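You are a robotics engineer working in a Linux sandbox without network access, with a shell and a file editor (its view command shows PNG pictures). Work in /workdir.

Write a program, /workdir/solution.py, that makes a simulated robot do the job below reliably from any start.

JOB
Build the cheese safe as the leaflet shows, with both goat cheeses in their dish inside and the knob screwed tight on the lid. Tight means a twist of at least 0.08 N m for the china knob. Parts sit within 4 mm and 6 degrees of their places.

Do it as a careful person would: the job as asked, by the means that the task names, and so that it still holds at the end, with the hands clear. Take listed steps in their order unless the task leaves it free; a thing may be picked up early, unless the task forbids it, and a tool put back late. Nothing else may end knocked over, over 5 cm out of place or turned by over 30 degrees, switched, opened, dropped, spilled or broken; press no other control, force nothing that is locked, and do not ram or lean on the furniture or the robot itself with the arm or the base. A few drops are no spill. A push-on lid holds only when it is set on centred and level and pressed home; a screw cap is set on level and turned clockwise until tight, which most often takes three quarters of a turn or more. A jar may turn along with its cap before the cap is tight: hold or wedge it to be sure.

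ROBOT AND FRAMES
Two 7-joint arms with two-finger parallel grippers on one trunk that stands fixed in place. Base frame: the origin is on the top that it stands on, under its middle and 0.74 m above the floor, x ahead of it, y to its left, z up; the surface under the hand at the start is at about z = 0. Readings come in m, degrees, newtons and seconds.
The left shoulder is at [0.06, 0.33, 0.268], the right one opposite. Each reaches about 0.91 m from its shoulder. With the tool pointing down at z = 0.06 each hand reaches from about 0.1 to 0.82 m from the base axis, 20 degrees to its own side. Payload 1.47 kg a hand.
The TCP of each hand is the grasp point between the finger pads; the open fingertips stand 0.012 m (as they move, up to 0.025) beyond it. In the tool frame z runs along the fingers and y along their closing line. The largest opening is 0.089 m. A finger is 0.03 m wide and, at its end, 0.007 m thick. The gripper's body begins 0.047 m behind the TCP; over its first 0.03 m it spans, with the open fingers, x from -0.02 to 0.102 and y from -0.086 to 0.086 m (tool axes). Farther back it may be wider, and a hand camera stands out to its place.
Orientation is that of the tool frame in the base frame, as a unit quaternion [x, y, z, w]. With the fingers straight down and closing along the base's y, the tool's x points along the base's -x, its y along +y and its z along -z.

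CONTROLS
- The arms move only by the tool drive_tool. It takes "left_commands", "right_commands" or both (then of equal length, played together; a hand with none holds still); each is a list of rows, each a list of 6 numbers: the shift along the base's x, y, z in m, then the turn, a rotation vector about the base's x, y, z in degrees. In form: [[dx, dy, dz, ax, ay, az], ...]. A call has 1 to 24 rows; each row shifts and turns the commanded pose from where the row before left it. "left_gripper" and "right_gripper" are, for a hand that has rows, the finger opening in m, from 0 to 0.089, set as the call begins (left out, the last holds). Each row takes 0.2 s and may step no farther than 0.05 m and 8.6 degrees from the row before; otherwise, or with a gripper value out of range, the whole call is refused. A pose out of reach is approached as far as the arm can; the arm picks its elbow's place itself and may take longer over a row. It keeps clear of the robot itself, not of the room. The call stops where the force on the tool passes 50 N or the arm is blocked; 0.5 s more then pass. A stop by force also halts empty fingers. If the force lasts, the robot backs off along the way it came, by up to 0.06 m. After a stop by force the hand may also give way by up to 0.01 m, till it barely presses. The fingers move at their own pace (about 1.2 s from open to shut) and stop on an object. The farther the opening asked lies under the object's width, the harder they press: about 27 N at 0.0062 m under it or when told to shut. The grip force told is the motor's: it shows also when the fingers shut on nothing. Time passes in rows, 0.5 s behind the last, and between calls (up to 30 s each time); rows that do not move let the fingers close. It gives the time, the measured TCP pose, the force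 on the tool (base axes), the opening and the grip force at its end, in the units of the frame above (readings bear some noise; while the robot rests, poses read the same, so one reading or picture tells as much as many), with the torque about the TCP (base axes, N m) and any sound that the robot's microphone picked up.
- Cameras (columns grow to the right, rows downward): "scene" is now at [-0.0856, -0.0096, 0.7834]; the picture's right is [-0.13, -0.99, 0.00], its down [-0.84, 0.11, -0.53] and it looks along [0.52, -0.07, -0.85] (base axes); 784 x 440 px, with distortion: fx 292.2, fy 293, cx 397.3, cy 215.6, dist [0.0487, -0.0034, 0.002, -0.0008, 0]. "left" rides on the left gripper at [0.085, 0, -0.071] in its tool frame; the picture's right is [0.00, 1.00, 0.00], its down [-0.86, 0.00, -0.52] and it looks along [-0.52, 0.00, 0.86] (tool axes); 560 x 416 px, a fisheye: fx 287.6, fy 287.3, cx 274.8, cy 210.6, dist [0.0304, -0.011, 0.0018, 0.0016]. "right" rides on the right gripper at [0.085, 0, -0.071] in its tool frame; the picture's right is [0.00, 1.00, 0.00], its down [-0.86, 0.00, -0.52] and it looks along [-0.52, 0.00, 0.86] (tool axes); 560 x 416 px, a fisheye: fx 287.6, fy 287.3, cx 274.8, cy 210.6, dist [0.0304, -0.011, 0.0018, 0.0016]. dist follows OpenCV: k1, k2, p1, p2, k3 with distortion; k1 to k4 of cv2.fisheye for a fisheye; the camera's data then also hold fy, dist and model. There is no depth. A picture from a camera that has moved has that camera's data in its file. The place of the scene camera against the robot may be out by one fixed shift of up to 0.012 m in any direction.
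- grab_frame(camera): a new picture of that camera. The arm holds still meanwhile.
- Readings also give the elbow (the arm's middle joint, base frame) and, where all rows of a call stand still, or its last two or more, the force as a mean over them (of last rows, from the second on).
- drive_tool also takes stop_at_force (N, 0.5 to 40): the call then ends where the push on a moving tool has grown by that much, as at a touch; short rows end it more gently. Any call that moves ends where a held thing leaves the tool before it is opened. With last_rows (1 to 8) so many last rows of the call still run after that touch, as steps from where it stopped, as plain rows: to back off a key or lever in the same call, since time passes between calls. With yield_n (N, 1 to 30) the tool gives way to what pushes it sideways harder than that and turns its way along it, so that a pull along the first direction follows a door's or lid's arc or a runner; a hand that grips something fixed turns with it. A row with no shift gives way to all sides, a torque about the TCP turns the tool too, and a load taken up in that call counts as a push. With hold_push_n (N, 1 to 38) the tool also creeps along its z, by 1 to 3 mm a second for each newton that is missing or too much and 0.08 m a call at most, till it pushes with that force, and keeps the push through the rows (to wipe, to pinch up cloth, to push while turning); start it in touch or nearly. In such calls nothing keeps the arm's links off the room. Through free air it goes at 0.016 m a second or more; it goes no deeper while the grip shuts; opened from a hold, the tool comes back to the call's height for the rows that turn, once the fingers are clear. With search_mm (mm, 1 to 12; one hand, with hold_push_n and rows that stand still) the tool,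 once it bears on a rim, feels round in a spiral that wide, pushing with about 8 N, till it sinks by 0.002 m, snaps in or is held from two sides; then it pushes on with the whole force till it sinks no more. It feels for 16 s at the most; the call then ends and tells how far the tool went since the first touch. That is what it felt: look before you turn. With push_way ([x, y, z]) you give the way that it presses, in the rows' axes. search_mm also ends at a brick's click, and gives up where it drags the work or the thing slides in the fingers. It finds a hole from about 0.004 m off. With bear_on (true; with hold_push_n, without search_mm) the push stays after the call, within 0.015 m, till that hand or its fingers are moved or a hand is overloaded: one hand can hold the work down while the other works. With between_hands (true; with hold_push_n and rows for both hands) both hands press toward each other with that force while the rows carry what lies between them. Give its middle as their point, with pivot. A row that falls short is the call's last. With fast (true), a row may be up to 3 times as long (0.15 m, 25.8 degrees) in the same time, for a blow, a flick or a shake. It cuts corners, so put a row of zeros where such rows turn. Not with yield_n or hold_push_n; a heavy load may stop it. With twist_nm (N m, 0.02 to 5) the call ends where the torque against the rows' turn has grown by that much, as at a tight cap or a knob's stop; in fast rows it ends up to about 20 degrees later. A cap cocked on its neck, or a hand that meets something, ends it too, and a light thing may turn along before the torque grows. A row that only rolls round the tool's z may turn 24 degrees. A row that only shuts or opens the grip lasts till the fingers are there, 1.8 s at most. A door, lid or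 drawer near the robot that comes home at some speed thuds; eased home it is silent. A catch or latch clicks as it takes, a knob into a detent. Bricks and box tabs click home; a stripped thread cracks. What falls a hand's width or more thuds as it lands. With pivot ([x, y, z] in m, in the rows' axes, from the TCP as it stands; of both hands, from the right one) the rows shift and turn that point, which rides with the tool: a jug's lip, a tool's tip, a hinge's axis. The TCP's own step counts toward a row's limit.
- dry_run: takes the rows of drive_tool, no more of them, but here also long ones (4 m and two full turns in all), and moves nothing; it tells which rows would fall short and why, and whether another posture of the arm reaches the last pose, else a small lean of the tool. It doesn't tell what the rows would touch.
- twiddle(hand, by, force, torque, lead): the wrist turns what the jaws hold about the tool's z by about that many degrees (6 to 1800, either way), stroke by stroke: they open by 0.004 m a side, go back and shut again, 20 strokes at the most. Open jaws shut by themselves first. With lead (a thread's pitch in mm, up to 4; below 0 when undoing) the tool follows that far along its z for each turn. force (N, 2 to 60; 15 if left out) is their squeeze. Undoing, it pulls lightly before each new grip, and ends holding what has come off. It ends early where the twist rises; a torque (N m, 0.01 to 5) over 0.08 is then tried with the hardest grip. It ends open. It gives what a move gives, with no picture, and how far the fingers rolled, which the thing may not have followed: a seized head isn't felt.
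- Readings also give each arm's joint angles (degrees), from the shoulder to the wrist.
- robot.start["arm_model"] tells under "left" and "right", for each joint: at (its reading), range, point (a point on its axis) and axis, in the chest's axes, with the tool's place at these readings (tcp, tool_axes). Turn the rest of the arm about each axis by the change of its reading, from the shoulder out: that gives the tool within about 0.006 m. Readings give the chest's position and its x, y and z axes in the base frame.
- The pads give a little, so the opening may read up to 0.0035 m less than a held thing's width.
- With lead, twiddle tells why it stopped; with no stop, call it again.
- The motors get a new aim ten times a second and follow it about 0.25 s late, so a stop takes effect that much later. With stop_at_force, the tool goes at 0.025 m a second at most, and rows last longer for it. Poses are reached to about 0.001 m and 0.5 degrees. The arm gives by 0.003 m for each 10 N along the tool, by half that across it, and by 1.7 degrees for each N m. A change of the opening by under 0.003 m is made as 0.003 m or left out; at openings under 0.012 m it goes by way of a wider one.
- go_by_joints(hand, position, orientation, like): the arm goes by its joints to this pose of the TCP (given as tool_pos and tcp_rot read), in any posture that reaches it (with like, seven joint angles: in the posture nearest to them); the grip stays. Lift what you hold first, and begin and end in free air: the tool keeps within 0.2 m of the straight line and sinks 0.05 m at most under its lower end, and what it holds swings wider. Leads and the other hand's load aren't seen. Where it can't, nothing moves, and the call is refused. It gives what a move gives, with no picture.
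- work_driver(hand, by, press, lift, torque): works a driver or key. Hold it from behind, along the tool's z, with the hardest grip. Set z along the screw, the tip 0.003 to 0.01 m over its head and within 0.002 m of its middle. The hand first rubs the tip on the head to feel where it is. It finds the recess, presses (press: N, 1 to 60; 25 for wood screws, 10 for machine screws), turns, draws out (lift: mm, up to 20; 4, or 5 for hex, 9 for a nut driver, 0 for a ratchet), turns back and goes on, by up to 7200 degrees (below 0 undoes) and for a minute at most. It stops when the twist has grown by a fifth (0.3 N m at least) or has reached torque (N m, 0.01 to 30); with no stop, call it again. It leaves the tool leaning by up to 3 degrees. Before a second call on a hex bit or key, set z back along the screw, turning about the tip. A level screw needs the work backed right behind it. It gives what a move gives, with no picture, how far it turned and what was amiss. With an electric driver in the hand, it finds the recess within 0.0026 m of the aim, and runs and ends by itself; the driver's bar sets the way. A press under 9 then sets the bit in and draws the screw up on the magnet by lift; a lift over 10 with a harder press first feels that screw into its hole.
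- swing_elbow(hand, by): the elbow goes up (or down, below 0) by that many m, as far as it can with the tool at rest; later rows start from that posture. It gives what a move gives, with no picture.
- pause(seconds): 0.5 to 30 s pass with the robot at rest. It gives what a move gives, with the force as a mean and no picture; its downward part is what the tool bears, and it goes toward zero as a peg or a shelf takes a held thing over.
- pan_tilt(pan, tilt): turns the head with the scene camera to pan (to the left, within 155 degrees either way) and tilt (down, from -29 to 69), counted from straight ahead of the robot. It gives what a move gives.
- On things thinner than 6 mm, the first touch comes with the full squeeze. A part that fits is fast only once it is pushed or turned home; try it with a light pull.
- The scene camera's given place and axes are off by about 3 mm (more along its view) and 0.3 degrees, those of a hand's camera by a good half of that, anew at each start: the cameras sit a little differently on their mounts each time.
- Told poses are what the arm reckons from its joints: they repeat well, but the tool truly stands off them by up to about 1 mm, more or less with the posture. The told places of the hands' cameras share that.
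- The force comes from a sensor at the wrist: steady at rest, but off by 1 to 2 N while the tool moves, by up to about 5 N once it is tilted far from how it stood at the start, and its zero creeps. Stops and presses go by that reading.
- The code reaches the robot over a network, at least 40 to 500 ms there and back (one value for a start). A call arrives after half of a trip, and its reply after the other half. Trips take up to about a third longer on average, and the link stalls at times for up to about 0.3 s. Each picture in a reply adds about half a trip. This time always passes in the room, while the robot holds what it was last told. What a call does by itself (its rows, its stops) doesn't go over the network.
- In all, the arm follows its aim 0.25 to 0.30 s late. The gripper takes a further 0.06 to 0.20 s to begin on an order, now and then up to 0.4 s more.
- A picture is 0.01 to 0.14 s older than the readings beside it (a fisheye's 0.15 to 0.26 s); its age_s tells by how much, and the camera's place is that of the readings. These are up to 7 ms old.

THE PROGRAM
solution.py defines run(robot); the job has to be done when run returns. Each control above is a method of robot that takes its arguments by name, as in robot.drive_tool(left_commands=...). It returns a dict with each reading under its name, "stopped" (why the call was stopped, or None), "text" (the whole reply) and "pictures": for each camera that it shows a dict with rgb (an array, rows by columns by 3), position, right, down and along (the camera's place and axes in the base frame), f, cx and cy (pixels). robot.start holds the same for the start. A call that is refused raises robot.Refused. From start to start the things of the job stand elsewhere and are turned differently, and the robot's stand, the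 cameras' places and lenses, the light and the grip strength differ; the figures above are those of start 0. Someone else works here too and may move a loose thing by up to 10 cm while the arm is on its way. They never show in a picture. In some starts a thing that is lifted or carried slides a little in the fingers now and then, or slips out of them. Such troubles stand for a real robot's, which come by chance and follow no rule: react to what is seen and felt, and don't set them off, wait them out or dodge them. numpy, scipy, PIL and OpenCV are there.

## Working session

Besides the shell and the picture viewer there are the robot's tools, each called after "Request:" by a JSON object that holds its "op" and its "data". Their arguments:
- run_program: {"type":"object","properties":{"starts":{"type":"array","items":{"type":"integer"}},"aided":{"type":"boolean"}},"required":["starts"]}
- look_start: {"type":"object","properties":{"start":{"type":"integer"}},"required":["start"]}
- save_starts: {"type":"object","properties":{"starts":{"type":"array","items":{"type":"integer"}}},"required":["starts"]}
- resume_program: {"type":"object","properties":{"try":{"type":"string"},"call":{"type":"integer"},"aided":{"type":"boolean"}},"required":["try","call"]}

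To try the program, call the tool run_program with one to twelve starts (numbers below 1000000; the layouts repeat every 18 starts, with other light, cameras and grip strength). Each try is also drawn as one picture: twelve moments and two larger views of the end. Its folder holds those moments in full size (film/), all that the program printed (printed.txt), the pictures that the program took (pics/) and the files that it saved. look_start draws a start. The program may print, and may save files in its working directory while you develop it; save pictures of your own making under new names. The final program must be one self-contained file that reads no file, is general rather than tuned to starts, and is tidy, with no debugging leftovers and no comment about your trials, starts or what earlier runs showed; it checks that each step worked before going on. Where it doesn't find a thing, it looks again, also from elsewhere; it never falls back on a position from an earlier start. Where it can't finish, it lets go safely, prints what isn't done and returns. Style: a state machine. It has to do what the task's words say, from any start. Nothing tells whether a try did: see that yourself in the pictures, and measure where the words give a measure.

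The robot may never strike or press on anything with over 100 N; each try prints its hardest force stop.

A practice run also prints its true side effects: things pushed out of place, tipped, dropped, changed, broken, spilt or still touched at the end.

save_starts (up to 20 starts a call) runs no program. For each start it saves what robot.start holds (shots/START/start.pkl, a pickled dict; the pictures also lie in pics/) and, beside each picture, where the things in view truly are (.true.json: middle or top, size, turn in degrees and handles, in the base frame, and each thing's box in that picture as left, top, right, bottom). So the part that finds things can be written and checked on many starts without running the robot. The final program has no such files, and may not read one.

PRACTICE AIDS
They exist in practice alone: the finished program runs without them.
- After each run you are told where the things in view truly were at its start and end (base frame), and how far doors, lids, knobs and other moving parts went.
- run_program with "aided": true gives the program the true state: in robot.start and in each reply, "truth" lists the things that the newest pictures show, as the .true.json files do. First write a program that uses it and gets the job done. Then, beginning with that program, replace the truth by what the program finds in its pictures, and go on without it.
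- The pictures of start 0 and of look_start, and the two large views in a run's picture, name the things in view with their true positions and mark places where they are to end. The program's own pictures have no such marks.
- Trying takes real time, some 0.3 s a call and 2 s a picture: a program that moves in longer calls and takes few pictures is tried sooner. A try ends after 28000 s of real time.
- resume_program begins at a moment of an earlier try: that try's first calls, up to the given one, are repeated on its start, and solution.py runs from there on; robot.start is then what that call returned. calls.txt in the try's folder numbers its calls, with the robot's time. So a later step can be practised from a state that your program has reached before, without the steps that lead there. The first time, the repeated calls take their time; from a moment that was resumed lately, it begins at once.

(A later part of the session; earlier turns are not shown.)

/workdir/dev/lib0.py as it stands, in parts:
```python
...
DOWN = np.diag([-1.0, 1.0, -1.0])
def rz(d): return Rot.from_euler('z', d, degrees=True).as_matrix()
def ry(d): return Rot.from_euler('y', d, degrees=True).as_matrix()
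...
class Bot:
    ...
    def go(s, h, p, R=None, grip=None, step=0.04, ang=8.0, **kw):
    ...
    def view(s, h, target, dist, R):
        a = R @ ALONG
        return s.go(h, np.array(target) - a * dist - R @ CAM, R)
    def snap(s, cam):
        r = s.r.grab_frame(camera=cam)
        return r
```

```bash
cd /workdir; ls -R runs/003_start1 | head -80; cat runs/003_start1/calls.txt; cut -c1-400 runs/003_start1/printed.txt | head -50
```

```text
runs/003_start1:
calls.txt
film
film.png
pics
printed.txt
solution.py

runs/003_start1/film:
00_0s.png
01_0s.png
02_5s.png
03_5s.png
04_11s.png
05_11s.png
06_18s.png
07_18s.png
08_20s.png
09_20s.png
10_20s.png
11_20s.png

runs/003_start1/pics:
000_left.json
000_left.png
000_right.json
000_right.png
000_scene.json
000_scene.png
002_right.json
002_right.png
004_right.json
004_right.png
007_right.json
007_right.png
009_right.json
009_right.png
011_right.json
011_right.png
014_right.json
014_right.png
016_right.json
016_right.png
021_scene.json
021_scene.png
1 1.5 s drive_tool
2 1.8 s grab_frame
3 3.6 s drive_tool
4 3.9 s grab_frame
5 5.4 s drive_tool
6 5.7 s grab_frame
7 7.4 s drive_tool
8 7.6 s grab_frame
9 9.1 s drive_tool
10 9.3 s grab_frame
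11 11.1 s drive_tool
12 11.3 s grab_frame
13 12.9 s drive_tool
14 13.2 s grab_frame
15 15.5 s drive_tool
16 18.2 s drive_tool
17 19.7 s pan_tilt
18 20.0 s grab_frame
[{'name': 'cheese safe base', 'centre': [0.359, -0.045, 0.013], 'size': [0.196, 0.156, 0.026], 'yaw': -8.0, 'tilt': 0, 'foot_top_z': [0.0, 0.026]}, {'name': 'grooved post', 'centre': [0.225, 0.335, 0.068], 'size': [0.02, 0.02, 0.115], 'yaw': -88.0, 'tilt': 0, 'foot_top_z': [0.01, 0.125]}, {'name': 'grooved post', 'centre': [0.227, 0.275, 0.068], 'size': [0.02, 0.02, 0.115], 'yaw': 2.0, 'tilt': 0, 
right at [ 0.4289 -0.4089  0.268 ] err [ 0.   0.1 -0.5] [-0.06 -0.13  0.22] F [0.2, 0.0, -0.1] w 0.0887 J [57.7, -79.8, -51.8, 150.2, -68.6, 73.6, -144.6] t 1.5
time: 1.5
left_tool_pos: [0.3751, 0.1108, 0.3298]
left_tcp_rot: [0.0, 1.0, -0.002, -0.001]
left_force: [-0.1, -0.2, 0.0]
left_moment: [0.02, -0.01, 0.0]
left_grip_width: 0.0887
left_grasp_force: 0.0
left_joint angles: [60.8, -20.1, -21.6, 118.8, -7.2, 80.1, -138.4]
left_elbow: [0.0499, 0.3881, 0.5598]
right_tool_pos: [0.4289, -0.4089, 0.268]
right_tcp_rot: [-0.002, 0.966, 0.0, 0.26]
right_force: [0.2, 0.0, -0.1]
right_moment: [-0.03, 0.02, -0.02]
right_grip_width: 0.0887
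right_grasp_force: 0.1
right_joint angles: [57.7, -79.8, -51.8, 150.2, -68.6, 73.6, -144.6]
right_elbow: [-0.0561, -0.5909, 0.352]
right joints allow a turn about the tool's z of: [360.0, -30.0]
chest position: [0.0, 0.0001, 0.268]
chest axes: [[1.0, -0.0001, 0.0], [0.0001, 1.0, 0.0], [0.0, 0.0, 1.0]]
head pan, tilt: [-2.9, 64.6] dict_keys(['stopped', 'text', 'time', 'left_tool_pos', 'left_tcp_rot', 'left_force', 'left_moment', 'left_grip_width', 'left_grasp_force', 'left_joint angles', 'left_elbow', 'right_tool_pos', 'right_tcp_rot', 'right_force', 'right_moment', 'right_grip_width', 'right_grasp_force', 'right_joint angles', 'right_elbow', "right joints allow a turn about the tool's z of", 'c
taken dict_keys(['stopped', 'text', 'taken', 'truth', 'pictures'])
right at [ 0.5255 -0.3006  0.2727] err [ 0.3 -0.6  0.3] [-0.19  0.2  -0.17] F [0.1, -0.3, 0.3] w 0.0887 J [84.2, -58.4, -61.2, 135.7, -71.9, 65.3, -127.5] t 3.6
right at [ 0.4951 -0.2995  0.1927] err [-0.1  0.5  0.3] [ 0.28 -0.16 -0.16] F [-0.1, -0.3, 0.3] w 0.0887 J [79.4, -60.6, -68.4, 147.8, -83.1, 57.7, -120.3] t 5.4
right at [ 0.5249 -0.4099  0.2721] err [-0.3  0.1 -0.3] [-0.06  0.34  0.22] F [0.0, -0.3, 0.4] w 0.0887 J [73.1, -66.2, -63.3, 134.4, -72.2, 66.1, -143.3] t 7.4
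right at [ 0.4951 -0.4103  0.1921] err [-0.1 -0.3 -0.3] [ 0.19 -0.13  0.17] F [0.2, 0.0, 0.4] w 0.0887 J [66.5, -70.0, -71.7, 146.2, -83.1, 58.9, -139.3] t 9.1
right at [ 0.5252 -0.5191  0.2726] err [-0.   0.9  0.2] [-0.3  -0.02 -0.2 ] F [0.0, 0.0, 0.3] w 0.0887 J [67.1, -70.7, -67.3, 127.6, -71.9, 66.9, -158.1] t 11.1
right at [ 0.4957 -0.5198  0.1925] err [0.5 0.2 0.1] [ 0.2  -0.13 -0.3 ] F [0.1, -0.1, 0.2] w 0.0887 J [60.0, -75.4, -75.7, 138.3, -81.1, 60.3, -156.6] t 12.9
right at [ 0.2991 -0.45    0.3498] err [-0.9  0.  -0.2] [-0.23 -0.11  0.11] F [0.5, -0.4, 0.3] w 0.0887 J [49.8, -64.9, -36.8, 128.2, -35.0, 107.9, -160.0] t 15.5
left at [0.2988 0.4507 0.3494] err [-1.2  0.7 -0.6] [-0.34  0.   -0.11] F [0.0, -0.1, 0.0] w 0.0887 J [47.2, -63.2, -36.7, 128.3, -33.5, 106.3, -162.2] t 18.2
time: 19.7
left_tool_pos: [0.299, 0.4502, 0.3496]
left_tcp_rot: [0.001, 1.0, -0.002, 0.0]
left_force: [0.0, 0.0, -0.1]
left_moment: [0.0, 0.01, 0.0]
left_grip_width: 0.0887
left_grasp_force: 0.2
left_joint angles: [47.2, -63.1, -36.7, 128.3, -33.5, 106.3, -162.1]
left_elbow: [-0.0821, 0.529, 0.4379]
right_tool_pos: [0.2995, -0.4504, 0.35]
right_tcp_rot: [-0.001, 1.0, -0.001, -0.001]
right_force: [0.3, 0.0, 0.1]
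right_moment: [0.0, 0.04, 0.0]
right_grip_width: 0.0887
right_grasp_force: 0.1
right_joint angles: [50.0, -64.7, -37.0, 127.9, -34.9, 108.0, -160.1]
right_elbow: [-0.075, -0.539, 0.431]
chest position: [0.0, 0.0001, 0.268]
```

```bash
cd /workdir; cat > dev/mont.py <<'EOF'
import sys, cv2, numpy as np
# mont.py out cols scale rot files...
out, cols, sc, rot = sys.argv[1], int(sys.argv[2]), float(sys.argv[3]), int(sys.argv[4])
ims=[]
for f in sys.argv[5:]:
    im=cv2.imread(f)
    if rot: im=cv2.rotate(im,cv2.ROTATE_180)
    im=cv2.resize(im,None,fx=sc,fy=sc,interpolation=cv2.INTER_CUBIC if sc>=1 else cv2.INTER_AREA)
    cv2.putText(im,f.split('/')[-1][:-4],(5,15),0,0.5,(0,255,255),1)
    ims.append(im)
h=max(i.shape[0] for i in ims); w=max(i.shape[1] for i in ims)
ims=[cv2.copyMakeBorder(i,0,h-i.shape[0],0,w-i.shape[1],0) for i in ims]
while len(ims)%cols: ims.append(ims[0]*0)
cv2.imwrite(out,np.vstack([np.hstack(ims[i:i+cols]) for i in range(0,len(ims),cols)]))
EOF
P=runs/003_start1/pics; python3 dev/mont.py tmp/a.png 1 2.5 1 $P/002_right.png;  python3 dev/mont.py tmp/b.png 2 1.7 1 $P/004_right.png $P/014_right.png $P/007_right.png $P/016_right.png
```

```text
(no output)
```

View /workdir/tmp/a.png

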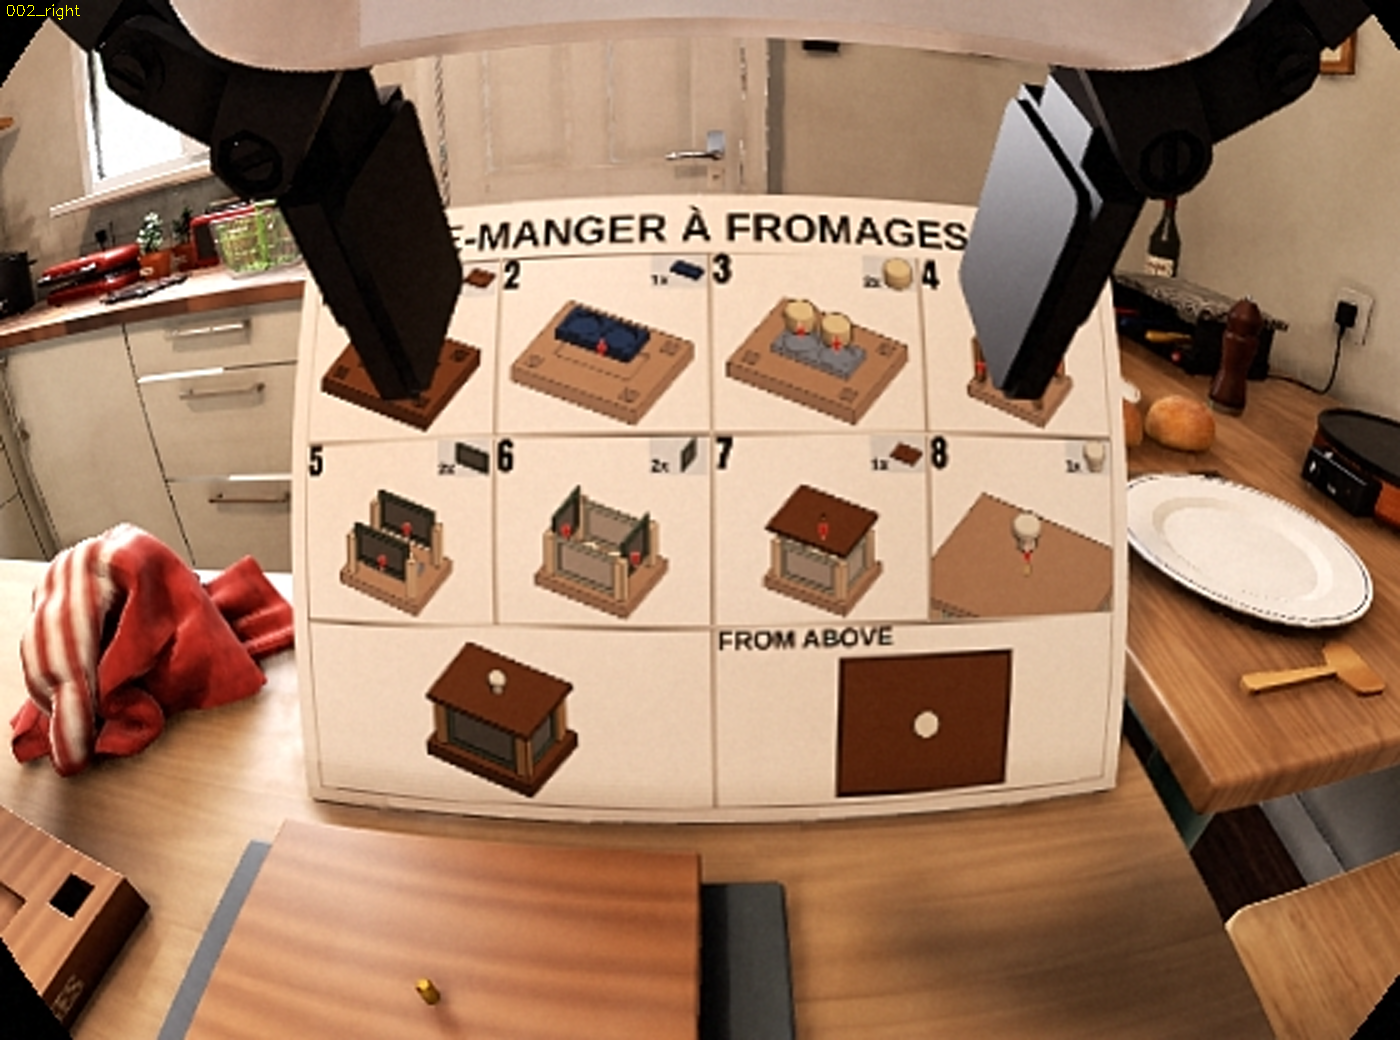

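View /workdir/tmp/b.png

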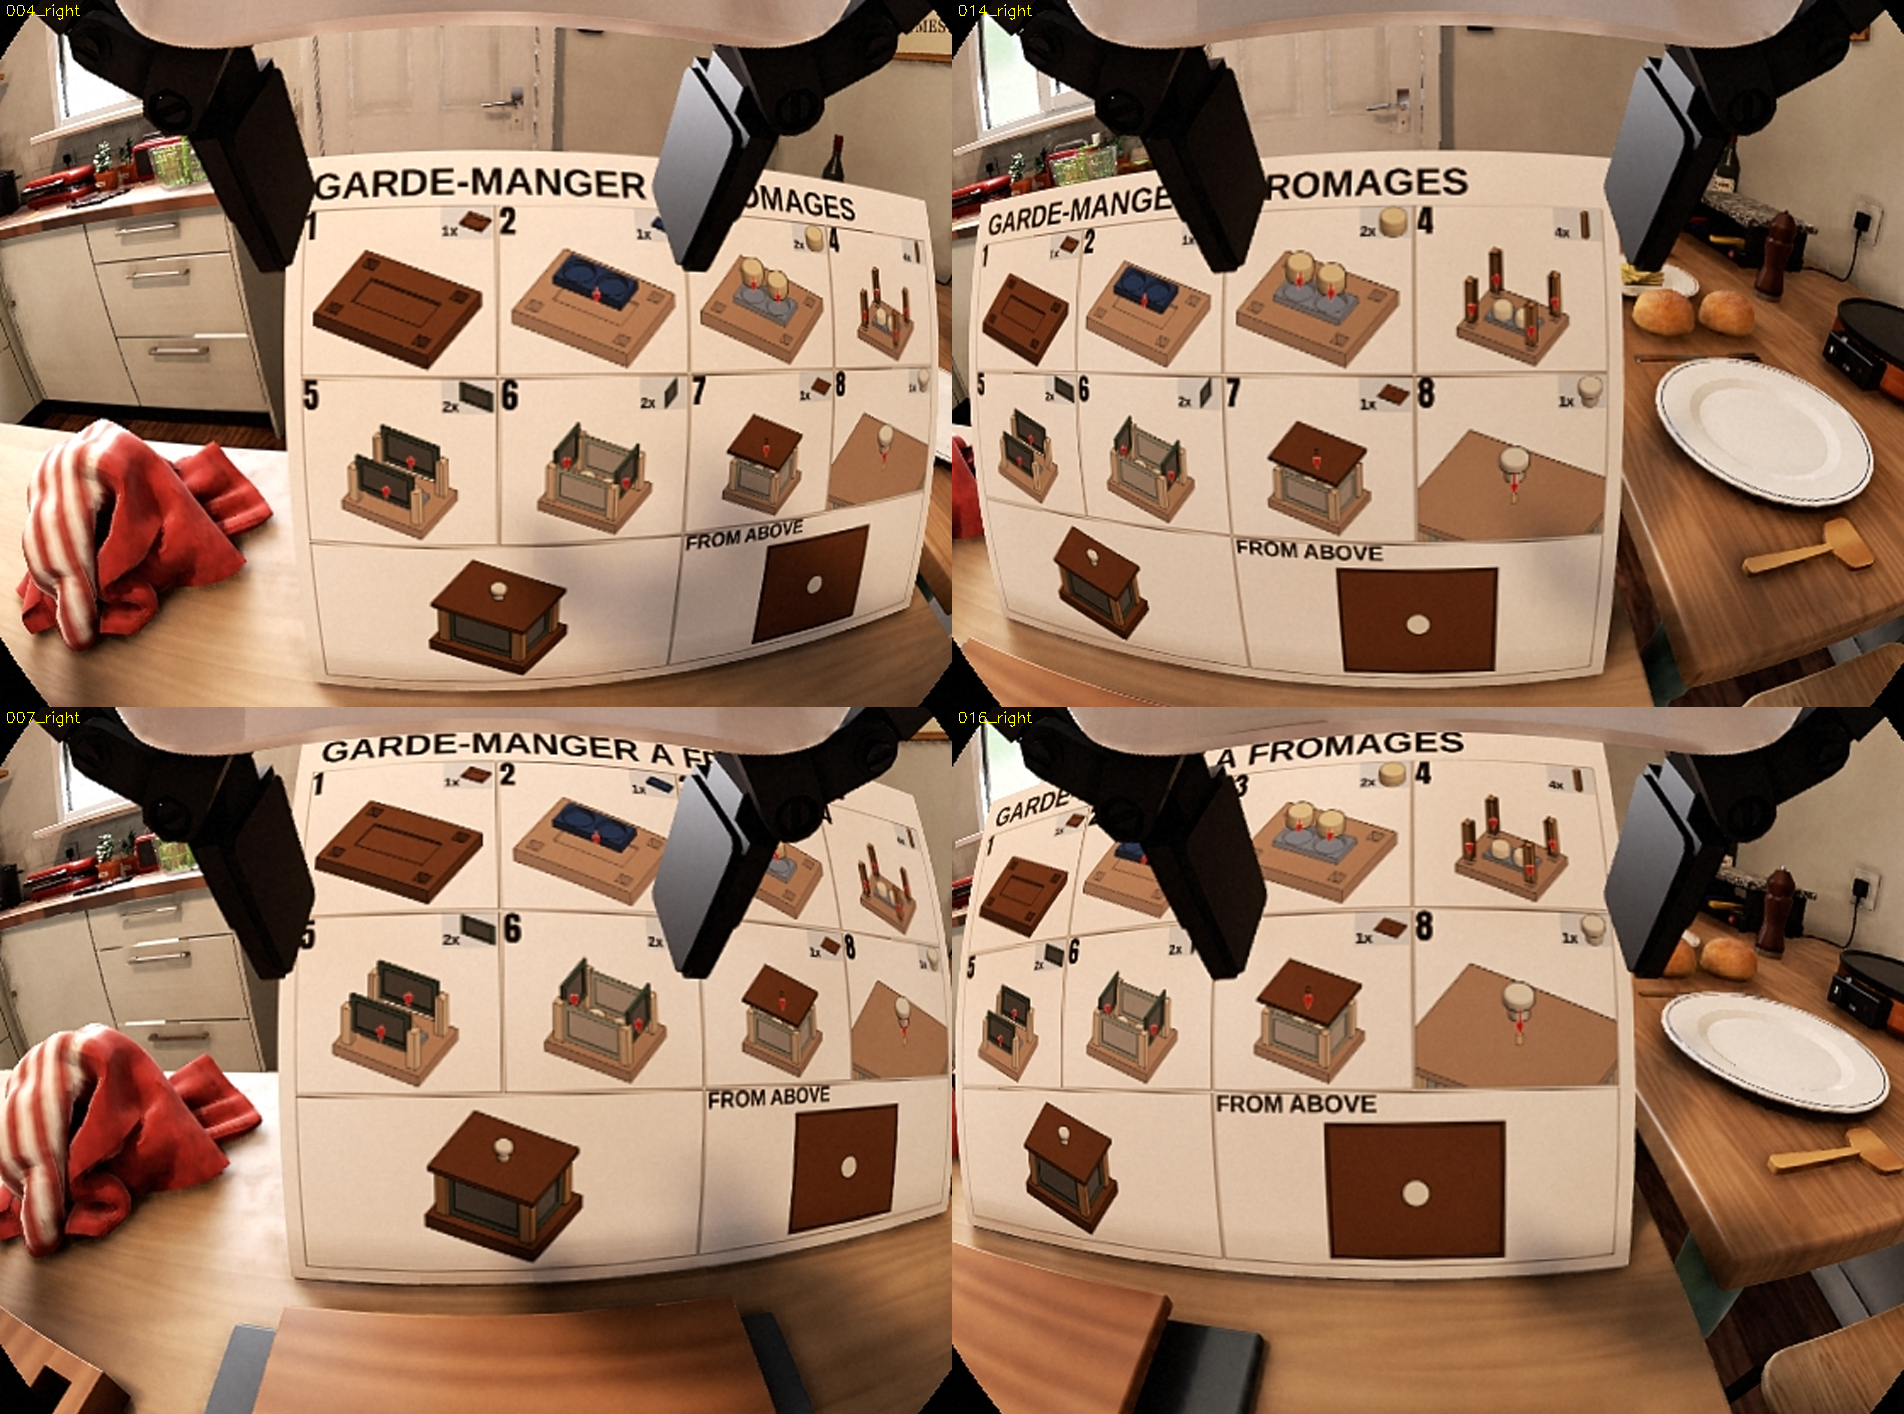

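```bash
cd /workdir; cat dev/lib0.py > solution.py; cat >> solution.py <<'EOF'
def run(robot):
    b = Bot(robot)
    V = ry(31.1) @ DOWN   # camera straight down
    b.go('right', [0.3, -0.45, 0.35], DOWN)
    # posts
    for y in (0.305, 0.185):
        b.view('left', [0.226, y, 0.125], 0.15, V); b.snap('left')
    b.view('left', [0.227, 0.245, 0.08], 0.22, DOWN); b.snap('left')
    b.go('left', [0.227, 0.275, 0.15], DOWN); b.snap('left')
    b.view('left', [0.40, 0.245, 0.06], 0.25, DOWN); b.snap('left')
    b.view('left', [0.40, 0.245, 0.06], 0.25, V); b.snap('left')
    b.go('left', [0.305, 0.173, 0.15], DOWN); b.snap('left')
    b.go('left', [0.305, 0.173, 0.15], rz(-88) @ DOWN); b.snap('left')
    b.go('left', [0.3, 0.45, 0.30], DOWN)
    b.view('right', [0.359, -0.045, 0.026], 0.26, V); b.snap('right')
    b.view('right', [0.359, -0.045, 0.026], 0.16, V); b.snap('right')
    b.view('right', [0.359, -0.045, 0.026], 0.18, DOWN); b.snap('right')
    b.view('right', [0.29, -0.08, 0.026], 0.13, DOWN); b.snap('right')
    b.view('right', [0.239, -0.226, 0.026], 0.15, V); b.snap('right')
    b.view('right', [0.239, -0.226, 0.026], 0.15, DOWN); b.snap('right')
    b.view('right', [0.418, -0.31, 0.036], 0.20, V); b.snap('right')
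    b.view('right', [0.418, -0.31, 0.036], 0.20, DOWN); b.snap('right')
    b.go('right', [0.3, -0.31, 0.15], DOWN)
    b.go('right', [0.33, -0.31, 0.08], ry(-30) @ DOWN); b.snap('right')
    b.go('right', [0.3, -0.31, 0.15], DOWN)
    b.go('right', [0.21, -0.382, 0.12], DOWN); b.snap('right')
    b.go('right', [0.2, -0.2, 0.15], DOWN)
    b.go('right', [0.074, -0.163, 0.12], DOWN); b.snap('right')
EOF
```

```text
(no output)
```

Request:
{"op": "run_program", "data": {"starts": [1], "aided": true}}

```text
start 1: the program ran to its end; ended at 53 s after 43 calls; force stops 0; side effects: none; picture: runs/004_start1/film.png
truly, at the start (base frame, m): cheese safe base middle [0.359, -0.045, 0.013], turned -8.0 degrees; grooved post middle [0.225, 0.335, 0.068], turned -88.0 degrees; grooved post middle [0.227, 0.275, 0.068], turned 2.0 degrees; grooved post middle [0.229, 0.215, 0.068], turned -88.0 degrees; grooved post middle [0.231, 0.155, 0.068], turned 2.0 degrees; long gauze panel middle [0.456, 0.308, 0.057], turned -88.0 degrees; long gauze panel middle [0.356, 0.305, 0.057], turned -88.0 degrees; short gauze panel middle [0.41, 0.177, 0.057], turned -88.0 degrees; short gauze panel middle [0.305, 0.173, 0.057], turned -88.0 degrees; blue stoneware dish middle [0.239, -0.226, 0.018], turned -23.0 degrees; goat cheese middle [0.256, -0.382, 0.027], turned -73.0 degrees; goat cheese middle [0.164, -0.382, 0.021], turned -14.0 degrees; cheese safe lid middle [0.418, -0.31, 0.036], turned -90.0 degrees; china knob middle [0.074, -0.163, 0.016], turned 126.0 degrees; lid board middle [0.34, -0.31, 0.011], turned -90.0 degrees; cheese safe leaflet middle [0.627, -0.409, 0.133], turned -89.0 degrees
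truly, at the end (base frame, m): cheese safe base middle [0.359, -0.045, 0.013], turned -8.0 degrees; grooved post middle [0.225, 0.335, 0.068], turned -88.0 degrees; grooved post middle [0.227, 0.275, 0.068], turned 2.0 degrees; grooved post middle [0.229, 0.215, 0.068], turned -88.0 degrees; grooved post middle [0.231, 0.155, 0.068], turned 2.0 degrees; long gauze panel middle [0.456, 0.308, 0.057], turned -88.0 degrees; long gauze panel middle [0.356, 0.305, 0.057], turned -88.0 degrees; short gauze panel middle [0.41, 0.177, 0.057], turned -88.0 degrees; short gauze panel middle [0.305, 0.173, 0.057], turned -88.0 degrees; blue stoneware dish middle [0.239, -0.226, 0.018], turned -23.0 degrees; goat cheese middle [0.256, -0.382, 0.027], turned -73.0 degrees; goat cheese middle [0.164, -0.382, 0.021], turned -14.0 degrees; cheese safe lid middle [0.418, -0.31, 0.036], turned -90.0 degrees; china knob middle [0.074, -0.163, 0.016], turned 126.0 degrees; lid board middle [0.34, -0.31, 0.011], turned -90.0 degrees; panel board middle [0.343, 0.249, 0.015], turned -88.0 degrees
887 J [120.8, -100.3, -61.6, 150.2, -69.8, 112.7, -175.5] t 20.7
left at [0.3001 0.4492 0.2989] err [ 0.1 -0.8 -1.1] [ 0.11  0.23 -0.23] F [-0.1, -0.1, -0.1] w 0.0887 J [79.1, -93.0, -37.2, 132.5, -50.4, 128.7, -135.7] t 25.1
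right at [ 0.3942 -0.0451  0.1809] err [-0.8 -0.1 -0.4] [-0.3   0.11  0.2 ] F [-0.7, -0.1, 0.5] w 0.0887 J [154.9, -40.3, -107.9, 101.8, -14.9, 87.5, -126.6] t 28.3
right at [ 0.3953 -0.0454  0.0809] err [ 0.3 -0.4 -0.4] [ 0.27  0.11 -0.31] F [-0.6, -0.3, 0.3] w 0.0887 J [158.9, -47.2, -116.5, 107.6, -21.0, 75.2, -127.0] t 30.1
right at [ 0.3503 -0.0454  0.1088] err [-0.6 -0.4 -0.3] [-0.23 -0.46 -0.11] F [-0.1, 0.1, 0.1] w 0.0887 J [131.9, -18.3, -86.9, 138.8, -26.9, 45.4, -115.1] t 32.0
right at [ 0.308  -0.0797  0.0663] err [0.2 0.3 0. ] [0.23 0.   0.23] F [0.1, -0.2, 0.2] w 0.0887 J [121.5, -19.1, -80.1, 151.1, -32.3, 36.6, -111.3] t 33.7
right at [ 0.2752 -0.2257  0.0718] err [0.2 0.3 0.5] [ 0.44  0.11 -0.12] F [-0.2, 0.4, 0.2] w 0.0887 J [102.6, -38.1, -87.2, 148.0, -25.9, 69.2, -136.6] t 35.7
right at [ 0.2465 -0.2263  0.0837] err [ 0.  -0.3  0.3] [-0.34  0.   -0.11] F [-0.7, 0.1, 0.2] w 0.0887 J [66.8, -54.2, -49.2, 174.4, -46.6, 58.4, -118.0] t 37.8
right at [ 0.4539 -0.3093  0.1306] err [-0.1  0.7 -0.7] [-0.3   0.11  0.2 ] F [-0.2, 0.3, 0.3] w 0.0887 J [123.0, -41.7, -108.3, 108.6, -28.7, 91.4, -151.2] t 40.9
right at [ 0.4007 -0.3104  0.1366] err [ 1.1 -0.4  0.4] [0.23 0.23 0.23] F [-0.3, 0.1, 0.1] w 0.0887 J [70.3, -39.5, -64.9, 147.8, -41.7, 59.4, -144.1] t 43.6
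right at [ 0.2992 -0.3107  0.1501] err [-0.8 -0.7  0.1] [-0.11 -0.46 -0.46] F [0.2, -0.1, 0.3] w 0.0887 J [51.0, -60.4, -45.0, 164.0, -40.7, 71.9, -140.2] t 45.4
right at [ 0.3209 -0.3095  0.1011] err [-9.1  0.5 21.1] [-0.06  9.15  0.22] F [0.2, -0.1, -0.1] w 0.0887 J [36.4, -62.9, -53.2, 180.4, -70.3, 46.9, -133.6] t 46.8
right at [ 0.3004 -0.3099  0.1501] err [0.4 0.1 0.1] [ 0.11 -0.57 -0.23] F [0.2, -0.1, 0.2] w 0.0887 J [50.9, -60.2, -45.1, 164.0, -40.5, 71.5, -140.6] t 48.5
right at [ 0.2264 -0.3686  0.1252] err [16.4 13.4  5.2] [ 0.    0.23 -0.23] F [0.5, 0.1, 0.2] w 0.0887 J [27.9, -84.3, -45.0, 175.9, -44.7, 87.4, -154.7] t 50.0
right at [ 0.2266 -0.3686  0.1254] err [  26.6 -168.6  -24.6] [ 0.    0.34 -0.23] F [0.4, 0.2, 0.2] w 0.0887 J [28.1, -84.1, -45.0, 175.8, -44.6, 87.3, -154.6] t 51.3
right at [ 0.2266 -0.3686  0.1254] err [ 152.6 -205.6    5.4] [ 0.    0.34 -0.23] F [0.3, 0.2, 0.3] w 0.0887 J [28.1, -84.1, -45.0, 175.8, -44.6, 87.3, -154.6] t 52.2
```

```bash
cd /workdir; P=runs/004_start1/pics; ls $P/*.png | tr '\n' ' '; grep -v '^\[' runs/004_start1/printed.txt | head -12; L=($(ls $P/*left.png | tail -n +2)); python3 dev/mont.py tmp/a.png 2 1.7 1 ${L[@]:0:4};  python3 dev/mont.py tmp/b.png 2 1.7 1 ${L[@]:4:4}; L=($(ls $P/*right.png | tail -n +2)); python3 dev/mont.py tmp/c.png 2 1.7 1 ${L[@]:0:4};  python3 dev/mont.py tmp/d.png 3 1.2 1 ${L[@]:4:6}
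```

```text
runs/004_start1/pics/000_left.png runs/004_start1/pics/000_right.png runs/004_start1/pics/000_scene.png runs/004_start1/pics/003_left.png runs/004_start1/pics/006_left.png runs/004_start1/pics/008_left.png runs/004_start1/pics/010_left.png runs/004_start1/pics/013_left.png runs/004_start1/pics/015_left.png runs/004_start1/pics/017_left.png runs/004_start1/pics/020_left.png runs/004_start1/pics/024_right.png runs/004_start1/pics/026_right.png runs/004_start1/pics/028_right.png runs/004_start1/pics/031_right.png runs/004_start1/pics/033_right.png runs/004_start1/pics/035_right.png runs/004_start1/pics/038_right.png runs/004_start1/pics/040_right.png runs/004_start1/pics/044_right.png runs/004_start1/pics/047_right.png runs/004_start1/pics/051_right.png right at [ 0.2995 -0.4499  0.3502] err [-0.5  0.1  0.2] [ 0.11 -0.23 -0.11] F [-0.2, -0.1, -0.1] w 0.0887 J [62.2, -73.2, -37.2, 126.5, -40.2, 115.9, -150.5] t 1.9
left at [0.2609 0.3053 0.1701] err [-1.1  0.3 -0.2] [0. 0. 0.] F [0.1, -0.2, 0.0] w 0.0887 J [48.7, -28.8, -41.7, 147.2, -10.6, 86.3, -160.4] t 4.2
left at [0.2624 0.1839 0.1706] err [ 0.4 -1.1  0.3] [ 0.11  0.   -0.03] F [0.0, 0.0, -0.2] w 0.0887 J [59.9, -18.2, -33.9, 142.5, 4.8, 80.3, -152.1] t 6.3
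left at [0.199  0.2462 0.1973] err [ 0.7  1.2 -0. ] [-0.23  0.    0.11] F [0.1, -0.1, -0.2] w 0.0887 J [48.1, -74.0, -13.2, 168.6, -12.6, 85.0, -134.4] t 8.4
left at [0.2263 0.2747 0.1496] err [-0.7 -0.3 -0.4] [ 0.11  0.23 -0.11] F [0.0, -0.2, -0.3] w 0.0887 J [41.3, -71.0, -23.6, 174.3, -22.8, 76.6, -141.2] t 10.0
left at [0.3572 0.245  0.2037] err [1.4 0.  0.7] [ 0.34 -0.11  0.11] F [-0.2, -0.2, 0.0] w 0.0887 J [52.5, -36.6, -32.4, 148.6, -21.0, 65.0, -145.3] t 12.2
left at [0.4353 0.2447 0.2055] err [-0.7 -0.3  0.2] [-0.14 -0.36 -0.08] F [0.0, 0.0, 0.0] w 0.0887 J [25.5, 10.6, -17.1, 107.5, 7.2, 92.8, -174.0] t 14.5
left at [0.305  0.1737 0.1495] err [ 0.   0.7 -0.5] [-0.23  0.11  0.23] F [-0.2, -0.2, 0.1] w 0.0887 J [33.9, -30.2, -1.4, 158.5, -0.7, 51.7, -146.7] t 16.4
left at [0.3049 0.1732 0.1508] err [-0.1  0.2  0.8] [-0.08  0.08 -0.06] F [-0.1, -0.3, -0.3] w 0.0887 J [120.8, -100.3, -61.6, 150.2, -69.8, 112.7, -175.5] t 20.7
left at [0.3001 0.4492 0.2989] err [ 0.1 -0.8 -1.1] [ 0.11  0.23 -0.23] F [-0.1, -0.1, -0.1] w 0.0887 J [79.1, -93.0, -37.2, 132.5, -50.4, 128.7, -135.7] t 25.1
right at [ 0.3942 -0.0451  0.1809] err [-0.8 -0.1 -0.4] [-0.3   0.11  0.2 ] F [-0.7, -0.1, 0.5] w 0.0887 J [154.9, -40.3, -107.9, 101.8, -14.9, 87.5, -126.6] t 28.3
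right at [ 0.3953 -0.0454  0.0809] err [ 0.3 -0.4 -0.4] [ 0.27  0.11 -0.31] F [-0.6, -0.3, 0.3] w 0.0887 J [158.9, -47.2, -116.5, 107.6, -21.0, 75.2, -127.0] t 30.1
```

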